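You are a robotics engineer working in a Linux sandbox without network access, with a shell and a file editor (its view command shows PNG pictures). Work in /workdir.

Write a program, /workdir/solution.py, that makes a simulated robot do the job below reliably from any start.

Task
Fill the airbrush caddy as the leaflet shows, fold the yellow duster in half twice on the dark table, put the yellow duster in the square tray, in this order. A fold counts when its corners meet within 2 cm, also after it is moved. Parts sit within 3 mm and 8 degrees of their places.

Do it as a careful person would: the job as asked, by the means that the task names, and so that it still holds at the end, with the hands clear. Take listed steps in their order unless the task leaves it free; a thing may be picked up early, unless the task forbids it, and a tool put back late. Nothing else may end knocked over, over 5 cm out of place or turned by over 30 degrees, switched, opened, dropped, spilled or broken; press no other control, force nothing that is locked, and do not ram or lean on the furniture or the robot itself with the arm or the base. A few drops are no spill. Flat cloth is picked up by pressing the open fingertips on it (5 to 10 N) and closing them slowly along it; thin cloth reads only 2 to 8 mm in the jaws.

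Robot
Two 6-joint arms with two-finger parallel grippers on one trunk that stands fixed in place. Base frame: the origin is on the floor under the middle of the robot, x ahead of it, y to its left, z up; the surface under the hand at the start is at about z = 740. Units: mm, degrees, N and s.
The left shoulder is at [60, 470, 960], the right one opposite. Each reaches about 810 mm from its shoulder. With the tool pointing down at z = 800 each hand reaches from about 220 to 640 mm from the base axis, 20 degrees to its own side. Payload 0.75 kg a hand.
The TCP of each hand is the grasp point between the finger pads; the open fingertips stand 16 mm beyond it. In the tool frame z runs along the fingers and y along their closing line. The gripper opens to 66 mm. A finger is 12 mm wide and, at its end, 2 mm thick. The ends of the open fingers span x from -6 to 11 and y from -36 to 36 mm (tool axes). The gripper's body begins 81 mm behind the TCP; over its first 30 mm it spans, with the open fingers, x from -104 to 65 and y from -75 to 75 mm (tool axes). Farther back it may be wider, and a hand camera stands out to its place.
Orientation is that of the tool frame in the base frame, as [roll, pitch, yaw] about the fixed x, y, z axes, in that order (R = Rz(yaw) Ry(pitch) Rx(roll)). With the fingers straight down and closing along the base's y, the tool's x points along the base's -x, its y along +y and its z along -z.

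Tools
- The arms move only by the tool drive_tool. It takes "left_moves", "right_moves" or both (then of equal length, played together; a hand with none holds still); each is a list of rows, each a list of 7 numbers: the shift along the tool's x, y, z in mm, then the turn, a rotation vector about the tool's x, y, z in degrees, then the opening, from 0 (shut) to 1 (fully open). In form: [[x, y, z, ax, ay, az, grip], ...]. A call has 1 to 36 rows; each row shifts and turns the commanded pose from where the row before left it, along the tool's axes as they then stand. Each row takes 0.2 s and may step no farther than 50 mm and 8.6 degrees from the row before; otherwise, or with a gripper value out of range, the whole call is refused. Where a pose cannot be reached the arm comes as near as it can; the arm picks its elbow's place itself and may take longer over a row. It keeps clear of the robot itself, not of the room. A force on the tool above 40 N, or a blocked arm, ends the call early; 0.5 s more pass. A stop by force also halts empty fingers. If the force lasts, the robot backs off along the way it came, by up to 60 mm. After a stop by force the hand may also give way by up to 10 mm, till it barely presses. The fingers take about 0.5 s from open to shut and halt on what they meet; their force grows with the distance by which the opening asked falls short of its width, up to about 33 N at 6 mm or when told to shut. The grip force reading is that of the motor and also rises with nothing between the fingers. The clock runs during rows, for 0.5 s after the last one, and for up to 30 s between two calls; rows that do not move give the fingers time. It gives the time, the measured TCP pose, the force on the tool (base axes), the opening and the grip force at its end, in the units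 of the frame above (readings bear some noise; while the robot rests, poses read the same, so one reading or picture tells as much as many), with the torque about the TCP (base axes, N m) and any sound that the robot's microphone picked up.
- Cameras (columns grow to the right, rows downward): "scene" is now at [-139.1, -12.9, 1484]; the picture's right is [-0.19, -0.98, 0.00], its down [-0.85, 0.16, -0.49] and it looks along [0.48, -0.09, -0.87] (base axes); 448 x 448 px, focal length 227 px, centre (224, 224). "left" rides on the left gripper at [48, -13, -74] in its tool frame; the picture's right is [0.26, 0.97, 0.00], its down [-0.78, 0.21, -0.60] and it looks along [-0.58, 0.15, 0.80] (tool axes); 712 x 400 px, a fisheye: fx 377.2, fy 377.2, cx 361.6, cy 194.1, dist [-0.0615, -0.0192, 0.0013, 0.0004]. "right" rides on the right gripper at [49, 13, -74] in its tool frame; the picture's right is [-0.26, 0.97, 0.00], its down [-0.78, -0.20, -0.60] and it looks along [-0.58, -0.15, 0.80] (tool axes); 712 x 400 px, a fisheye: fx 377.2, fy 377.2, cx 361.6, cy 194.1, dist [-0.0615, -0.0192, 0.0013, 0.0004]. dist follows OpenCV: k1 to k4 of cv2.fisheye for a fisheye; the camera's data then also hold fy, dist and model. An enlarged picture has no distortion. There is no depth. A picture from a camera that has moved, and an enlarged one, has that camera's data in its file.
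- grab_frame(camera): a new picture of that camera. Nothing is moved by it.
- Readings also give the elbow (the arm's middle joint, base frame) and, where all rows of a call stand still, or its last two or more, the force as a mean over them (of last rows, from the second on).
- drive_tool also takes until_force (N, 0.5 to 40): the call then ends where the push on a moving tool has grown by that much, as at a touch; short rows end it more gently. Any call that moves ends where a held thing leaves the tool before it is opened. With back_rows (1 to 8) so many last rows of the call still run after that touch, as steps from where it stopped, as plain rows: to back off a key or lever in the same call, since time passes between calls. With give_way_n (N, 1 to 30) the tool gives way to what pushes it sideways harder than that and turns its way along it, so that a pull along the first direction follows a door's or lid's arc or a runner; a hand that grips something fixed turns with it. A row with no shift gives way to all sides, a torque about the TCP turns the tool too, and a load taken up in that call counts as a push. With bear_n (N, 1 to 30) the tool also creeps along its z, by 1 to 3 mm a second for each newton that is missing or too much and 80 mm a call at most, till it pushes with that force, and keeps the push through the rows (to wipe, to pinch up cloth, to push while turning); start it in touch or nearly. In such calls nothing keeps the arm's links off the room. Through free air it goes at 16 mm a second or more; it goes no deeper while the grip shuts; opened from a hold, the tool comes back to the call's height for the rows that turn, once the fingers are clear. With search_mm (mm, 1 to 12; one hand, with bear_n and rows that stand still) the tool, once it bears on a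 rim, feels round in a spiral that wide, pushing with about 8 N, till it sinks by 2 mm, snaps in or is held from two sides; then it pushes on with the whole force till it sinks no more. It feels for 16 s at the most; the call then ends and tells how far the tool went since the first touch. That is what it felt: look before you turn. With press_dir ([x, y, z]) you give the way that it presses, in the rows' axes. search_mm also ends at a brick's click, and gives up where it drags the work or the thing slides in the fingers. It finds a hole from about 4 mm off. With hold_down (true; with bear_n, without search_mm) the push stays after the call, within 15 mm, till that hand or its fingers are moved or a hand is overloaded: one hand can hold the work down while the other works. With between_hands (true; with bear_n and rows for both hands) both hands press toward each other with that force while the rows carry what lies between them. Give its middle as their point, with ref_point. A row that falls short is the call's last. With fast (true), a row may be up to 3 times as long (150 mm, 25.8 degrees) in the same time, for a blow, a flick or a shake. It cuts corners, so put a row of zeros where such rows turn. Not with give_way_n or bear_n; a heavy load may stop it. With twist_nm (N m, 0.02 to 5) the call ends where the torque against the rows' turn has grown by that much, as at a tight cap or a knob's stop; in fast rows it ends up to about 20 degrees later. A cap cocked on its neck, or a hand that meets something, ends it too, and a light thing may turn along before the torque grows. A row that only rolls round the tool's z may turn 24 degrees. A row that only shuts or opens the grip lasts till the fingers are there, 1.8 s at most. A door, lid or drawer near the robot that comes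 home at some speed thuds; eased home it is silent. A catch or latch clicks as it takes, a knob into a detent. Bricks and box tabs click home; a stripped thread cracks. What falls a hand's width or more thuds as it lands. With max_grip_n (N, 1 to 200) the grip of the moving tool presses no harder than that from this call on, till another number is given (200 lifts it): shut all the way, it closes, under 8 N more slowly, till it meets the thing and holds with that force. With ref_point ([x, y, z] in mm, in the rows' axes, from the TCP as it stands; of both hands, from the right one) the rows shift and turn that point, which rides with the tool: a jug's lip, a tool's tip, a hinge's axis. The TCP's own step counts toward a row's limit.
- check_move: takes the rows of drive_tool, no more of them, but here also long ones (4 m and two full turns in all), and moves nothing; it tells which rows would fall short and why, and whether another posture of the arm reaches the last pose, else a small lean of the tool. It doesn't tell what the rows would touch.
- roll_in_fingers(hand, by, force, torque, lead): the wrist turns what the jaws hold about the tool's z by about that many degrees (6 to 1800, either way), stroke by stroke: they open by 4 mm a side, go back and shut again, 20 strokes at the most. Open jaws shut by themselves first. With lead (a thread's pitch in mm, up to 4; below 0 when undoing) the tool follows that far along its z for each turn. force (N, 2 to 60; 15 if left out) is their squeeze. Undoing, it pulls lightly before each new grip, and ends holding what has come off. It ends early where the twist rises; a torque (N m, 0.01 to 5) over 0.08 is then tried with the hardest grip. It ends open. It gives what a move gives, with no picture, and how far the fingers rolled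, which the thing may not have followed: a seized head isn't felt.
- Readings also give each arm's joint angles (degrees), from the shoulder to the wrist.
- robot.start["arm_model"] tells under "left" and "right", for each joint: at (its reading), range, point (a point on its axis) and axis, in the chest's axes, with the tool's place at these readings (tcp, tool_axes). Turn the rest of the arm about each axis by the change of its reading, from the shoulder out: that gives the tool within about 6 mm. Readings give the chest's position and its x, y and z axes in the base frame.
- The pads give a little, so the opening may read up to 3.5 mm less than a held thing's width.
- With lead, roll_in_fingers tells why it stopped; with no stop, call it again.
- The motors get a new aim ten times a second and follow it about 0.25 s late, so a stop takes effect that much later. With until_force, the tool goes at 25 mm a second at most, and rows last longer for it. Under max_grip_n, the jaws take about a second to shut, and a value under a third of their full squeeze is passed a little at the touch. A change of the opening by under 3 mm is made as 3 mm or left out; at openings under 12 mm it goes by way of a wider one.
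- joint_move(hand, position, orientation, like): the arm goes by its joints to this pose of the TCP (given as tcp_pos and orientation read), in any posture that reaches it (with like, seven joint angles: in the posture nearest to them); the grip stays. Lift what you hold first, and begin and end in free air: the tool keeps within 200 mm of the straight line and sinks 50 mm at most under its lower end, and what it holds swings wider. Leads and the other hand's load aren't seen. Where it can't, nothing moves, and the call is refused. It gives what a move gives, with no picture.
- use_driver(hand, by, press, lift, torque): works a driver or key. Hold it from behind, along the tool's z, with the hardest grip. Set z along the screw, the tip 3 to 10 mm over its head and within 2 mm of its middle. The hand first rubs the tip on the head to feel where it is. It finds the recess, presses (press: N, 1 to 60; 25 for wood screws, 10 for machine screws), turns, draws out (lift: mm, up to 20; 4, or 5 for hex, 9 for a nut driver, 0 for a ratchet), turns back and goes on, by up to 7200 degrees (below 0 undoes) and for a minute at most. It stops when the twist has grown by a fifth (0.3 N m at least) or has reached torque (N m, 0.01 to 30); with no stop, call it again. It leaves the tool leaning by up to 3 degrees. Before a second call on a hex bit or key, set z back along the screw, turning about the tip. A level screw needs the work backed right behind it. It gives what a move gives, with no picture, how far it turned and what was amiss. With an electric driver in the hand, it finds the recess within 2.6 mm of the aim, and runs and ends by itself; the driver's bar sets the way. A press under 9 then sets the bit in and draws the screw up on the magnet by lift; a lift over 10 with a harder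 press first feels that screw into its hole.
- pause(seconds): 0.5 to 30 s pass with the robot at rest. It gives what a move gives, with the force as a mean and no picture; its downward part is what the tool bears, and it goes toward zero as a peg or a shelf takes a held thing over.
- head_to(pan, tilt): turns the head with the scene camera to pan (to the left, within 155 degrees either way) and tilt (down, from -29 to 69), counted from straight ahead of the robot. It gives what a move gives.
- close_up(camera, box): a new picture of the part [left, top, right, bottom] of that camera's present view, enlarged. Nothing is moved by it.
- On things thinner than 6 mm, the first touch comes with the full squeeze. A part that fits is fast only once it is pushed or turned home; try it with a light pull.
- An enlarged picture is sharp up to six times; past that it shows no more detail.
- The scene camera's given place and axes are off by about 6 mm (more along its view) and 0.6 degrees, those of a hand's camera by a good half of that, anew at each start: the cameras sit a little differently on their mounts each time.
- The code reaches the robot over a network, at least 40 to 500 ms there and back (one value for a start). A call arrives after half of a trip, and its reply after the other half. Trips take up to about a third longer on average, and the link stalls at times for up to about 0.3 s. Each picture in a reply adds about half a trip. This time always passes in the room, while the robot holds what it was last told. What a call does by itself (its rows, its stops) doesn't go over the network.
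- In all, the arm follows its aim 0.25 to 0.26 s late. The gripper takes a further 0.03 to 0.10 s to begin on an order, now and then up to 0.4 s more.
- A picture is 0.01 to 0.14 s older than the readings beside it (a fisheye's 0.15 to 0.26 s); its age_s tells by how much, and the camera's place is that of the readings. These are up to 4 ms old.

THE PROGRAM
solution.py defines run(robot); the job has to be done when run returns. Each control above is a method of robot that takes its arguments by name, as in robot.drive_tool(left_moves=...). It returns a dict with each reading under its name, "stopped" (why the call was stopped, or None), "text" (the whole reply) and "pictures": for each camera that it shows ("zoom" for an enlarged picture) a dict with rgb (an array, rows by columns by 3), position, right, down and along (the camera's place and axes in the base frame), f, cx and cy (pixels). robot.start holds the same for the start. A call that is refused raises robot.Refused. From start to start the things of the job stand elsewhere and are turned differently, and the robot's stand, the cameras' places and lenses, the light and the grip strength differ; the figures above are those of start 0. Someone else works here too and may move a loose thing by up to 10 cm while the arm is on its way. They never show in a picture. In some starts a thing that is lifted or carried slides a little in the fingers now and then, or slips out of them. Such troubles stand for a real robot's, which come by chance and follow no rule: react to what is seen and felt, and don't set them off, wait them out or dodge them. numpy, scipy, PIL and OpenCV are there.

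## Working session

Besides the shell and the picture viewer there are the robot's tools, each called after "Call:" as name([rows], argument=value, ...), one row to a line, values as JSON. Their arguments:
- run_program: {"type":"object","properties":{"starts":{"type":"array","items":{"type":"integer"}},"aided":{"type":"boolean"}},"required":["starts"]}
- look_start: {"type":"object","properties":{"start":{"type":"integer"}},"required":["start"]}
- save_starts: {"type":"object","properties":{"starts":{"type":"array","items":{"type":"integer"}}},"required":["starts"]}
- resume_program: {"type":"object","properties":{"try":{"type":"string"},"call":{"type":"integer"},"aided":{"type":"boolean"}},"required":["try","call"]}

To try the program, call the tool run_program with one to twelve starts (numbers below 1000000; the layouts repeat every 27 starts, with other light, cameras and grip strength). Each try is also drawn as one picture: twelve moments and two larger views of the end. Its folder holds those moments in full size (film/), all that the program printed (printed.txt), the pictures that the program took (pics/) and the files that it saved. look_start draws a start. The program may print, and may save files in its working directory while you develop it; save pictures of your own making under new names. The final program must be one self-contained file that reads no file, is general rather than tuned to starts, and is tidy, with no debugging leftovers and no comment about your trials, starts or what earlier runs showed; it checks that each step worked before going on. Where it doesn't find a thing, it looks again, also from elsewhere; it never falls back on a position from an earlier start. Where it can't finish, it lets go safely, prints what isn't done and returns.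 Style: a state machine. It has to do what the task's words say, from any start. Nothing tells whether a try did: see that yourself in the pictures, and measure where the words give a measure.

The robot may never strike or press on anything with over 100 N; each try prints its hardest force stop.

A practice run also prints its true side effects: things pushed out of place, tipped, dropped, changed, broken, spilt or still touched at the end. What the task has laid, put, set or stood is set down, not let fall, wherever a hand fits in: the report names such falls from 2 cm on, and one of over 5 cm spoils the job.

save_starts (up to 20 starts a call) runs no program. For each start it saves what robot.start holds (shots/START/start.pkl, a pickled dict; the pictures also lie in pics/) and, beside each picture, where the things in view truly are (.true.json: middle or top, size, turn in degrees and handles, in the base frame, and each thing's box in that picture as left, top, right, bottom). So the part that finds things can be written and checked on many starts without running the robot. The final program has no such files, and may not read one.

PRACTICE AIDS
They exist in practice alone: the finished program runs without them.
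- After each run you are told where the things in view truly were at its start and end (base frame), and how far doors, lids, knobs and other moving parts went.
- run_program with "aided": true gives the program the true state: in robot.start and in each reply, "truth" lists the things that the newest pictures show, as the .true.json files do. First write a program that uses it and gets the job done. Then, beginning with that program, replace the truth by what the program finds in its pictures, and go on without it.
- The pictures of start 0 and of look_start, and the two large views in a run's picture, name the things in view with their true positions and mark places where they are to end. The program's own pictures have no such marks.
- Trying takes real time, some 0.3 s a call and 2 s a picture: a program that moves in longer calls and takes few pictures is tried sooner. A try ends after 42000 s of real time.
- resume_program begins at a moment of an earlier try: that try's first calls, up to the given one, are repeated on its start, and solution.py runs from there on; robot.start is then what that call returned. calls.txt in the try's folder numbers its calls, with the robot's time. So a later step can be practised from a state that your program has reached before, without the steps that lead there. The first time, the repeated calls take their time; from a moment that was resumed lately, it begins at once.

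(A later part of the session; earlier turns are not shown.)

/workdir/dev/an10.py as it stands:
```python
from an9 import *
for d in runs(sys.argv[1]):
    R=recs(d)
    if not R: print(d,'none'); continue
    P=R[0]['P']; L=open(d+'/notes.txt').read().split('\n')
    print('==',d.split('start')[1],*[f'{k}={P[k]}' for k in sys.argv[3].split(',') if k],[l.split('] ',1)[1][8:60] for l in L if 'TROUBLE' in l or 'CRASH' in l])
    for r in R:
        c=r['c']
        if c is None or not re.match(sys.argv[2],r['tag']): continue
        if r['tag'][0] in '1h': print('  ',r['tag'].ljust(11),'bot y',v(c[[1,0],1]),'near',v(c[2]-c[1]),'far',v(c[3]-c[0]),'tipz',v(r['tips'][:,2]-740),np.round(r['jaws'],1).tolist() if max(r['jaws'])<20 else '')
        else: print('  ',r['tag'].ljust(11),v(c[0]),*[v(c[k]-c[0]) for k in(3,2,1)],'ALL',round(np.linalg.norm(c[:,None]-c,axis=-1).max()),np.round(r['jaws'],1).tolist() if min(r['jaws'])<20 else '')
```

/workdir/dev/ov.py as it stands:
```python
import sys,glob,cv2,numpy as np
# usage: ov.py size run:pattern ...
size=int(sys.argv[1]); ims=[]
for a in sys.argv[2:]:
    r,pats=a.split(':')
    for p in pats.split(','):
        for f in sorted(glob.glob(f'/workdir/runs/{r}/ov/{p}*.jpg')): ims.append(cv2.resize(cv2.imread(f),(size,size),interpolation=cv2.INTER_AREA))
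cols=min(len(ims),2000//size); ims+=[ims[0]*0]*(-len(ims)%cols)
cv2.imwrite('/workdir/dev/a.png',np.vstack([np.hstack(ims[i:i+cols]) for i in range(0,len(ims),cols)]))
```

View /workdir/dev/a.png

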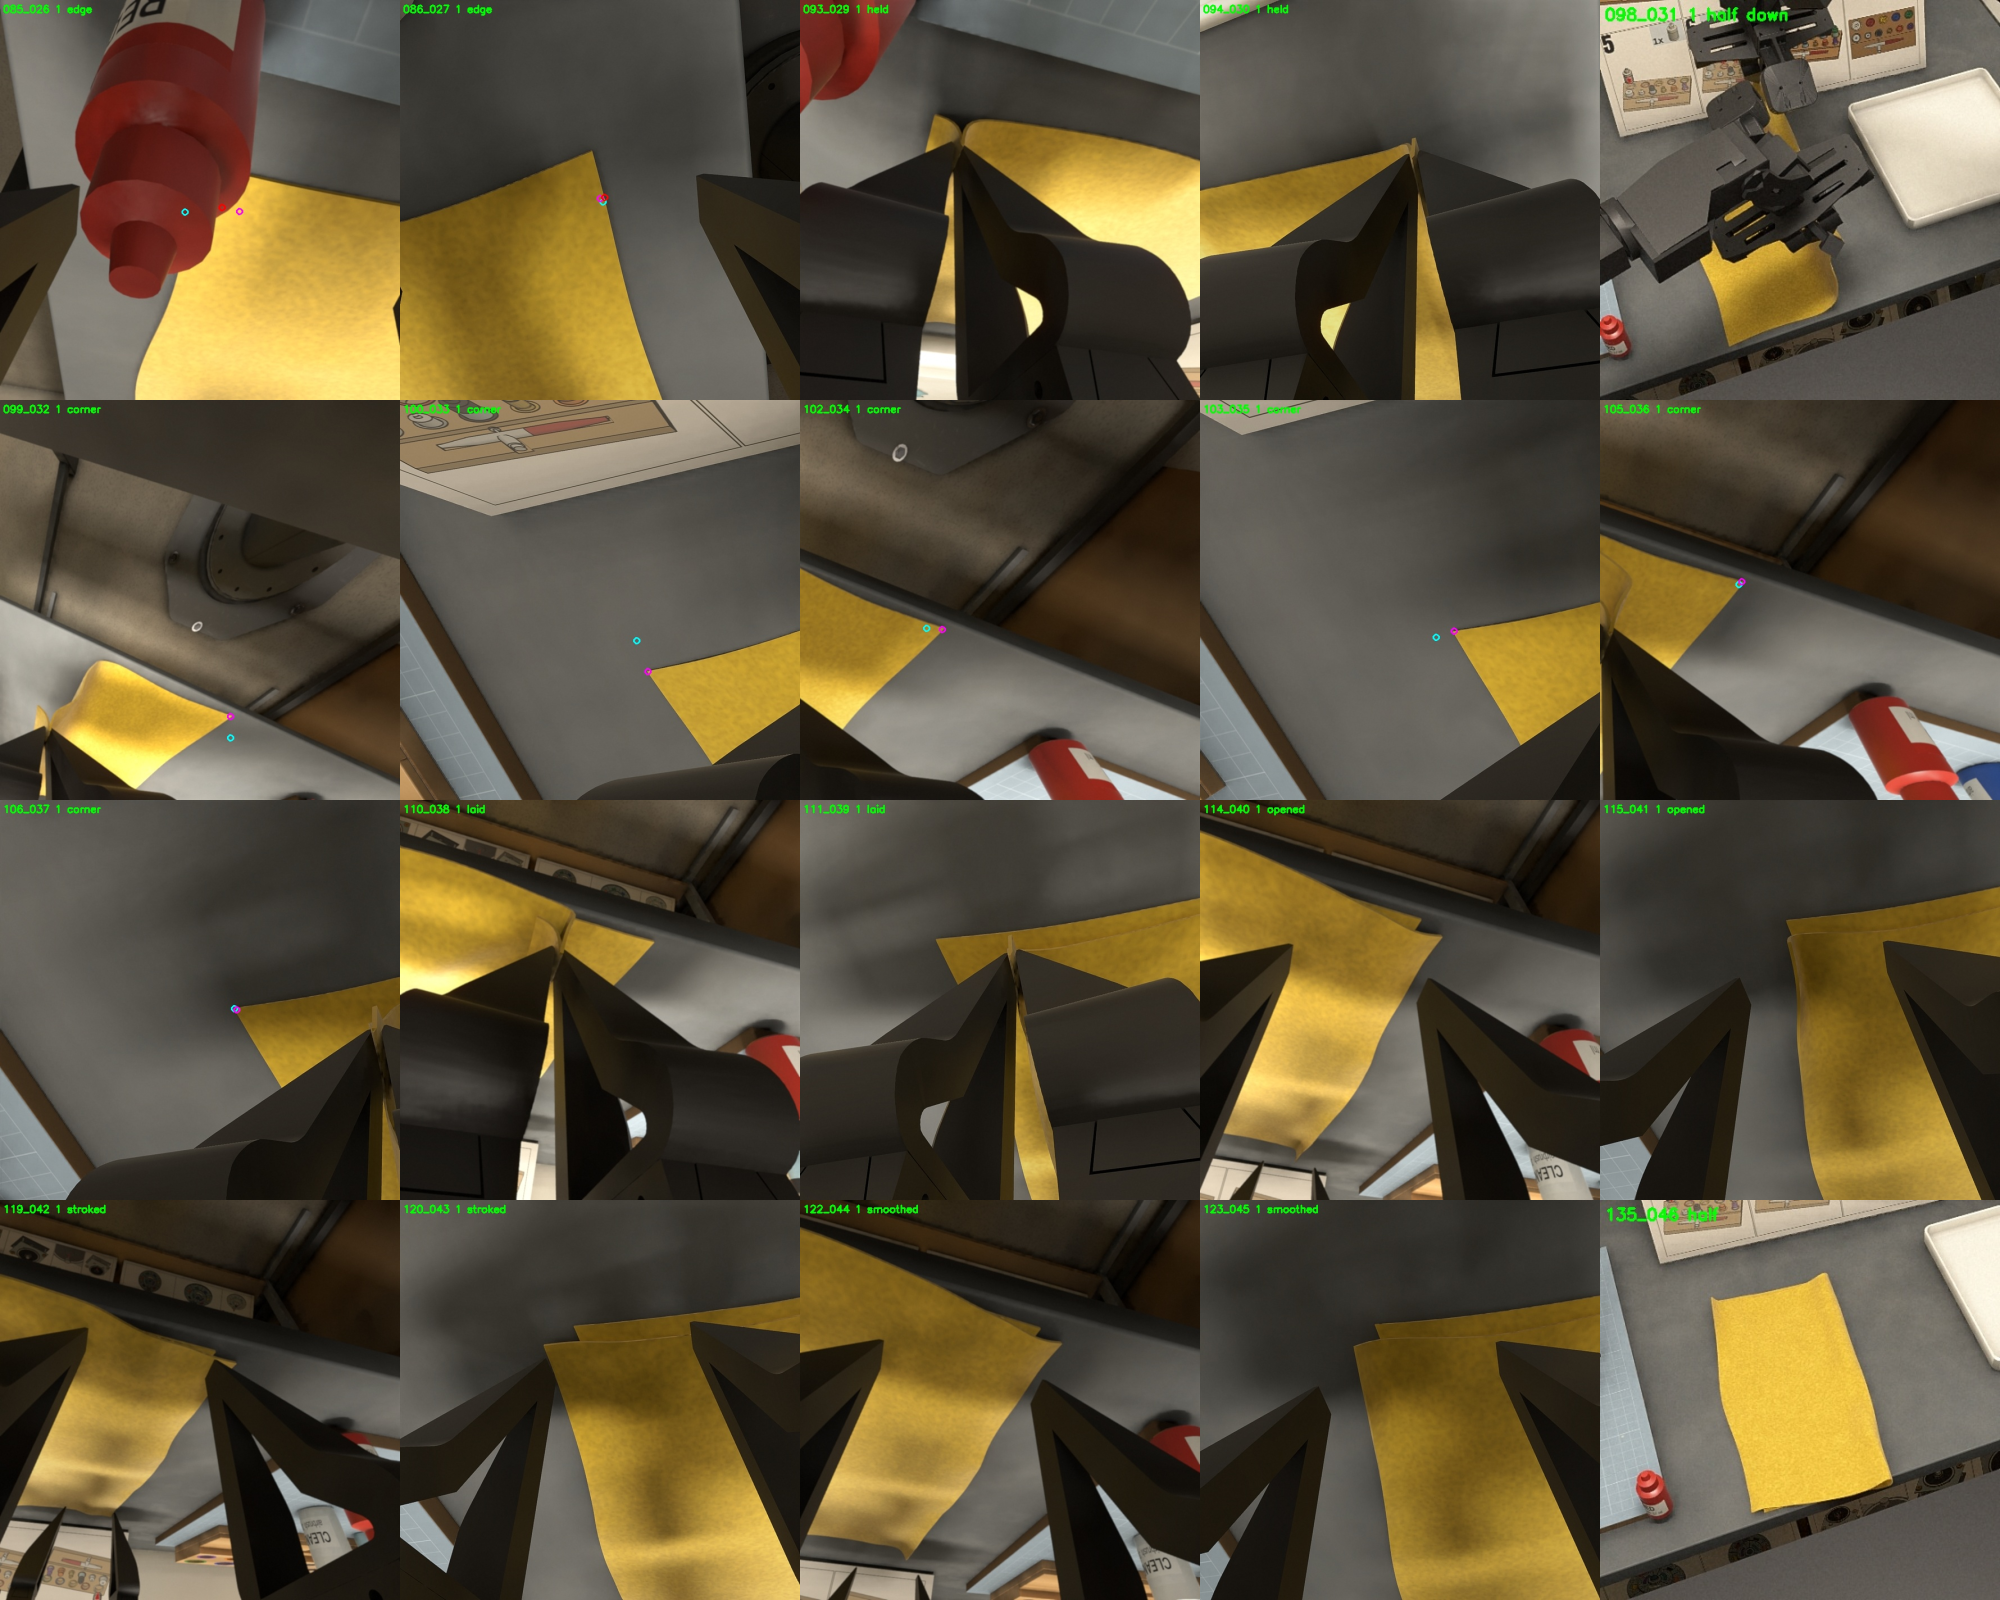

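```bash
cd /workdir/dev; python ov.py 330 020_start75:'*_c_1_held,*_c_1_laid,*_c_1_opened' 020_start102:'*_c_1_held,*_c_1_laid,*_c_1_opened' 020_start264:'*_c_1_held,*_c_1_laid,*_c_1_opened' 020_start318:'0*_c_1_held,1[01]*_c_1_laid,1[01]*_c_1_opened' ; for s in 75 102 264 210; do echo $s; sed -n '/STATE flat/,/TROUBLE/p' ../runs/020_start$s/notes.txt | grep -E "closed|edge|TEXT|through" | cut -c1-230 | sed -n '1,3p;$p' ; done; grep -h TEXT ../runs/020_start{210,264,48}/notes.txt | cut -c1-220 | head
```

```text
75
[78 177s] edge left [10.67  2.5   0.  ]
[79 177s] edge right [ 0.4  -3.35  0.  ]
[80 180s] through [16.  1.  4.  1.] [ 2.13 -1.19  1.02 31.8 ] [ 2.94  3.73  1.71 32.  ]
[110 232s] through [-12.   0.  -8.   0.] [-0.54  2.99 -5.45 44.4 ] [-0.85  0.06 -4.77 44.4 ]
102
[72 184s] edge left [13.26  5.08  0.  ]
[73 184s] edge right [-0.63 -0.32  0.  ]
[74 188s] through [12.  1.  4.  1.] [ 0.78 -1.11 -0.41 37.9 ] [ 3.82  1.99  2.05 37.9 ]
[103 249s] through [-12.   0.  -8.   0.] [-1.32  2.58 -6.36 43.9 ] [-1.69 -0.36 -4.23 44.2 ]
264
[75 201s] edge left [8.75 6.54 0.  ]
[76 201s] edge right [ 0.39 -0.33  0.  ]
[77 205s] through [16.  1.  4.  1.] [ 1.24 -0.79 -0.11 38.4 ] [ 4.02  4.16  1.46 38.  ]
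[119 287s] TEXT left hand out of reach, approached as far as the arm can: row 1 (row 1: the arm would meet the robot's body; short by 21.0 mm and 4.0 degrees)
210
[76 163s] edge left [9.65 7.54 0.  ]
[77 163s] edge right [0.35 0.65 0.  ]
[78 166s] through [16.  1.  4.  1.] [-0.87 -0.16 -1.32 38.1 ] [ 6.24  6.65  1.79 38.1 ]
[115 222s] TEXT left hand out of reach, approached as far as the arm can: row 1 (row 1: the arm would meet the robot's body; short by 26.0 mm and 6.0 degrees)
[111 220s] TEXT left hand out of reach, approached as far as the arm can: row 4 (row 4: the arm would meet the robot's body; short by 4.0 mm and 0.0 degrees)
[112 221s] TEXT left hand out of reach, approached as far as the arm can: row 1 (row 1: the arm would meet the robot's body; short by 3.0 mm and 0.0 degrees)
[115 222s] TEXT left hand out of reach, approached as far as the arm can: row 1 (row 1: the arm would meet the robot's body; short by 26.0 mm and 6.0 degrees)
[161 306s] TEXT left hand out of reach, approached as far as the arm can: row 1 (row 1: the arm would meet the robot's body; short by 6.0 mm and 1.0 degrees)
[164 308s] TEXT left hand out of reach, approached as far as the arm can: row 1 (row 1: the arm would meet the robot's body; short by 7.0 mm and 0.0 degrees)
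[113 281s] TEXT left hand out of reach, approached as far as the arm can: row 1 (row 1: the arm would meet the robot's body; short by 4.0 mm and 0.0 degrees)
[119 287s] TEXT left hand out of reach, approached as far as the arm can: row 1 (row 1: the arm would meet the robot's body; short by 21.0 mm and 4.0 degrees)
[179 407s] TEXT left hand out of reach, approached as far as the arm can: row 4 (row 4: the arm would meet the robot's body; short by 6.0 mm and 0.0 degrees)
[207 463s] TEXT right hand out of reach, approached as far as the arm can: row 1 (row 1: the arm would meet the robot's body; short by 9.0 mm and 1.0 degrees)
[164 349s] TEXT right hand out of reach, approached as far as the arm can: row 4 (row 4: the arm would meet the robot's body; short by 11.0 mm and 2.0 degrees)
```

View /workdir/dev/a.png

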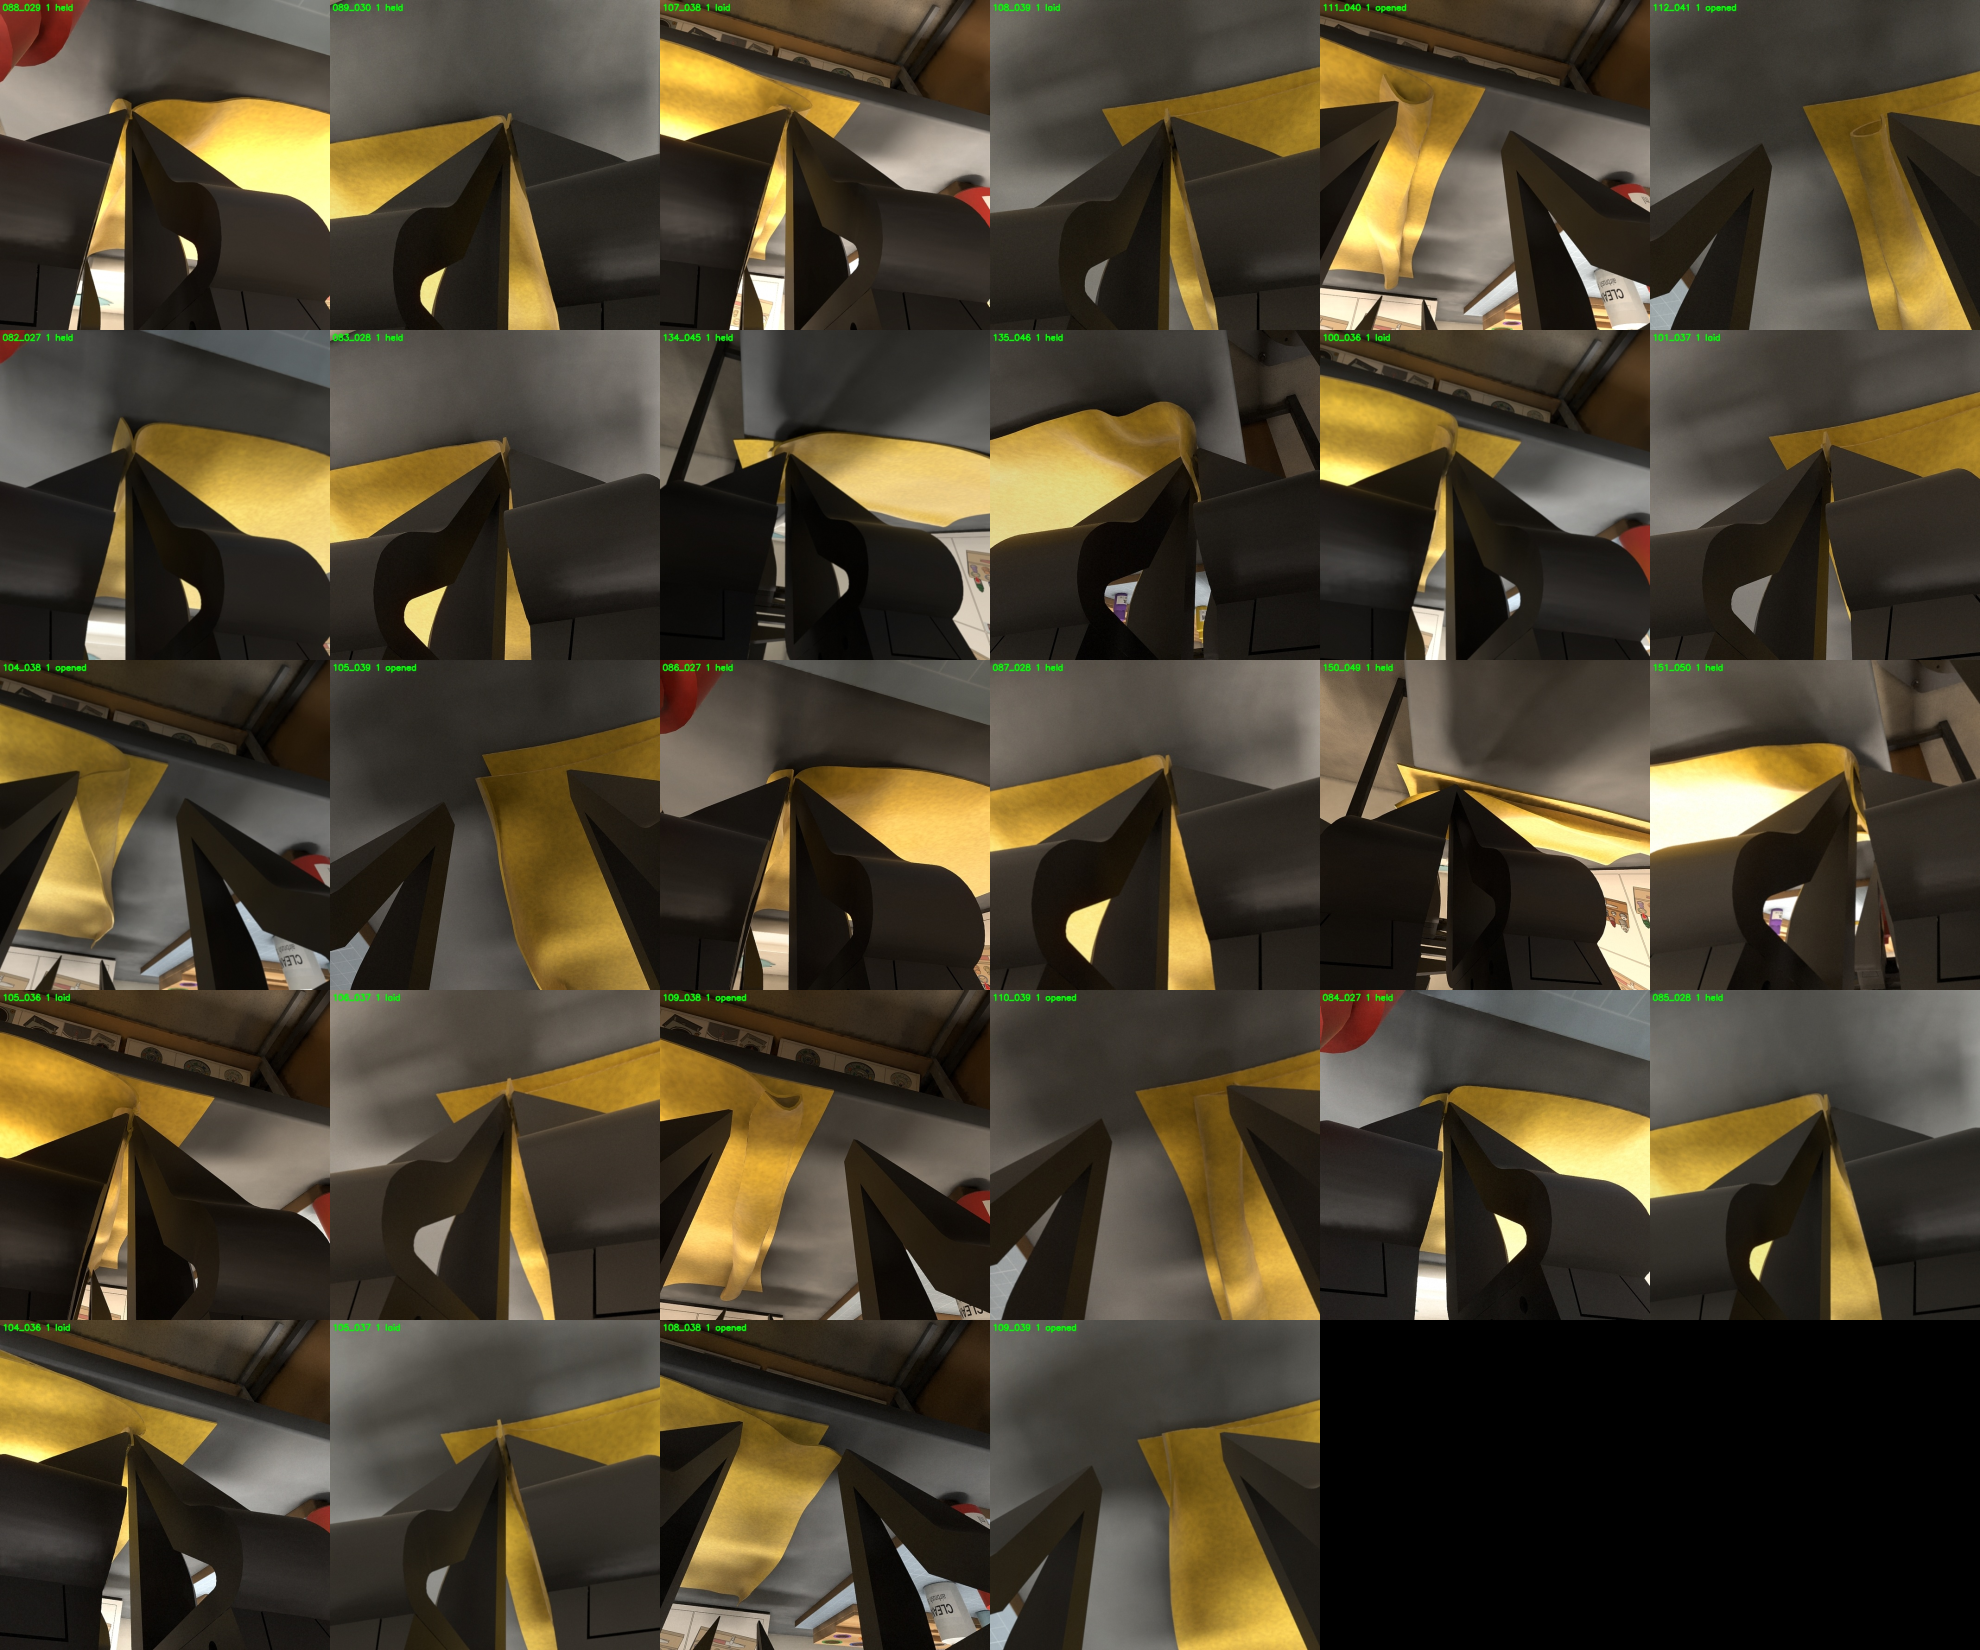

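```bash
cd /workdir/dev; python an10.py 020 '2 (before|held|risen|at 42|laid|opened|stroked|smoothed)|3 (held|over|opened)|stowed' slope | awk '/^== (183|291|264|318)/{p=1} /^== (48|75|102|129|156|210|237|345)/{p=0} p'; python ov.py 330 020_start291:'*_c_half,*_c_2_edge,*_c_2_held,*_c_2_laid,*_c_2_opened,*_c_2_smoothed,*_c_quarter,*_c_3_held,*_c_3_over_tray,*_c_stowed' 020_start183:'*_c_half,*_c_2_held,*_c_2_laid,*_c_2_opened,*_c_quarter,*_c_stowed'
```

```text
== 183 slope=0.5 []
   2 before    (529,-44,741) (-12,9,13) (-267,0,7) (-259,-1,0) ALL 267 
   2 held      (523,-51,741) (-11,9,13) (-242,9,19) (-249,-13,7) ALL 249 [2.2, 2.6]
   2 risen     (464,-45,741) (-11,8,13) (-185,4,111) (-214,-70,58) ALL 233 [2.2, 2.6]
   2 at 42     (461,-44,741) (-12,8,12) (-50,1,51) (-91,-92,30) ALL 133 [2.2, 2.6]
   2 laid      (461,-44,741) (-12,10,11) (-31,2,17) (-78,-89,25) ALL 121 [2.2, 2.6]
   2 opened    (461,-43,741) (-12,8,12) (-3,-1,15) (-80,-92,22) ALL 124 
   2 stroked   (458,-46,741) (-12,12,10) (11,0,3) (-66,-90,20) ALL 120 
   2 smoothed  (458,-43,741) (-12,10,12) (9,-1,11) (-74,-89,20) ALL 121 
   3 held      (449,-40,741) (-13,10,11) (7,1,11) (-58,-91,32) ALL 115 [65.9, 2.6]
   3 over tray (475,-321,745) (-10,9,13) (9,-5,11) (-71,-75,50) ALL 115 [65.9, 2.6]
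   3 opened    (477,-349,745) (-10,9,13) (10,-5,11) (-84,-84,18) ALL 123 
   stowed      (477,-349,745) (-10,9,13) (10,-5,11) (-84,-84,18) ALL 123 
== 264 slope=0.5 ['the move was stopped: a pose was not reached', 'the duster is not in the fingers', 'the move was stopped: a pose was not reached', 'the move was stopped: a pose was not reached']
   2 before    (509,-54,741) (-7,-43,3) (-259,-32,8) (-259,-5,-1) ALL 261 
   3 held      (519,-61,741) (-12,-42,3) (-259,-29,10) (-261,-1,0) ALL 261 [66.0, 1.6]
   3 over tray (524,-337,758) (-8,7,4) (-221,89,-9) (-224,80,-17) ALL 238 [66.0, 1.6]
   3 opened    (524,-362,757) (-7,9,3) (-223,73,-5) (-222,66,-16) ALL 235 
   stowed      (524,-362,757) (-7,9,3) (-223,73,-5) (-222,66,-16) ALL 235 
== 291 slope=0.65 []
   2 before    (528,-42,741) (-2,-2,13) (-258,12,8) (-260,3,0) ALL 260 
   2 held      (519,-41,741) (-2,-1,13) (-234,6,30) (-231,-1,14) ALL 236 [4.3, 2.7]
   2 risen     (468,-33,741) (-2,-1,13) (-183,1,121) (-180,-8,105) ALL 219 [4.3, 2.7]
   2 at 42     (468,-33,741) (-2,-1,13) (-62,4,63) (-61,-5,47) ALL 88 [4.1, 2.7]
   2 laid      (471,-33,741) (-2,1,12) (-39,14,31) (-37,4,13) ALL 52 [4.1, 2.7]
   2 opened    (473,-35,741) (-1,4,5) (-8,16,18) (-23,3,18) ALL 29 
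   2 stroked   (472,-35,741) (0,4,0) (0,19,0) (-7,7,2) ALL 19 
   2 smoothed  (473,-35,741) (0,4,3) (-1,20,9) (-11,12,15) ALL 22 
   3 held      (458,-24,741) (-2,5,3) (-5,20,9) (-13,7,15) ALL 22 [66.1, 2.9]
   3 over tray (460,-310,745) (-2,4,5) (-4,19,13) (-12,5,14) ALL 23 [66.1, 2.9]
   3 opened    (459,-341,745) (-2,4,3) (-3,20,8) (-13,6,15) ALL 22 
   stowed      (459,-341,745) (-2,4,3) (-3,20,8) (-13,6,15) ALL 22 
== 318 slope=0.8 ['a pose is out of reach', 'the move was stopped: a pose was not reached']
   2 before    (274,-32,741) (-4,0,14) (5,-62,24) (18,-53,6) ALL 67 
   2 held      (296,-43,754) (1,6,6) (-15,-47,47) (-5,-47,25) ALL 69 [2.2, 2.8]
   2 risen     (263,-31,750) (32,-5,39) (32,-62,77) (33,-59,54) ALL 104 [2.2, 2.5]
   2 at 42     (242,-107,751) (49,62,49) (137,-1,24) (119,0,12) ALL 139 [2.2, 2.5]
   2 laid      (244,-105,751) (77,95,14) (136,5,14) (119,15,10) ALL 137 [2.2, 2.5]
   2 opened    (248,-107,751) (71,100,21) (159,27,-8) (128,15,8) ALL 161 
   2 stroked   (275,-113,754) (11,81,0) (137,25,12) (122,27,3) ALL 140 
   2 smoothed  (277,-118,752) (13,86,1) (135,29,12) (120,32,5) ALL 139 
   3 held      (296,-127,752) (-8,83,2) (120,54,1) (104,54,5) ALL 132 [66.1, 3.9]
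   3 over tray (355,-435,753) (15,86,3) (127,32,20) (106,41,27) ALL 132 [66.1, 3.9]
   3 opened    (349,-460,754) (25,80,4) (132,18,-4) (110,20,5) ALL 133 
   stowed      (349,-460,754) (25,80,4) (132,18,-4) (110,20,5) ALL 133 
```

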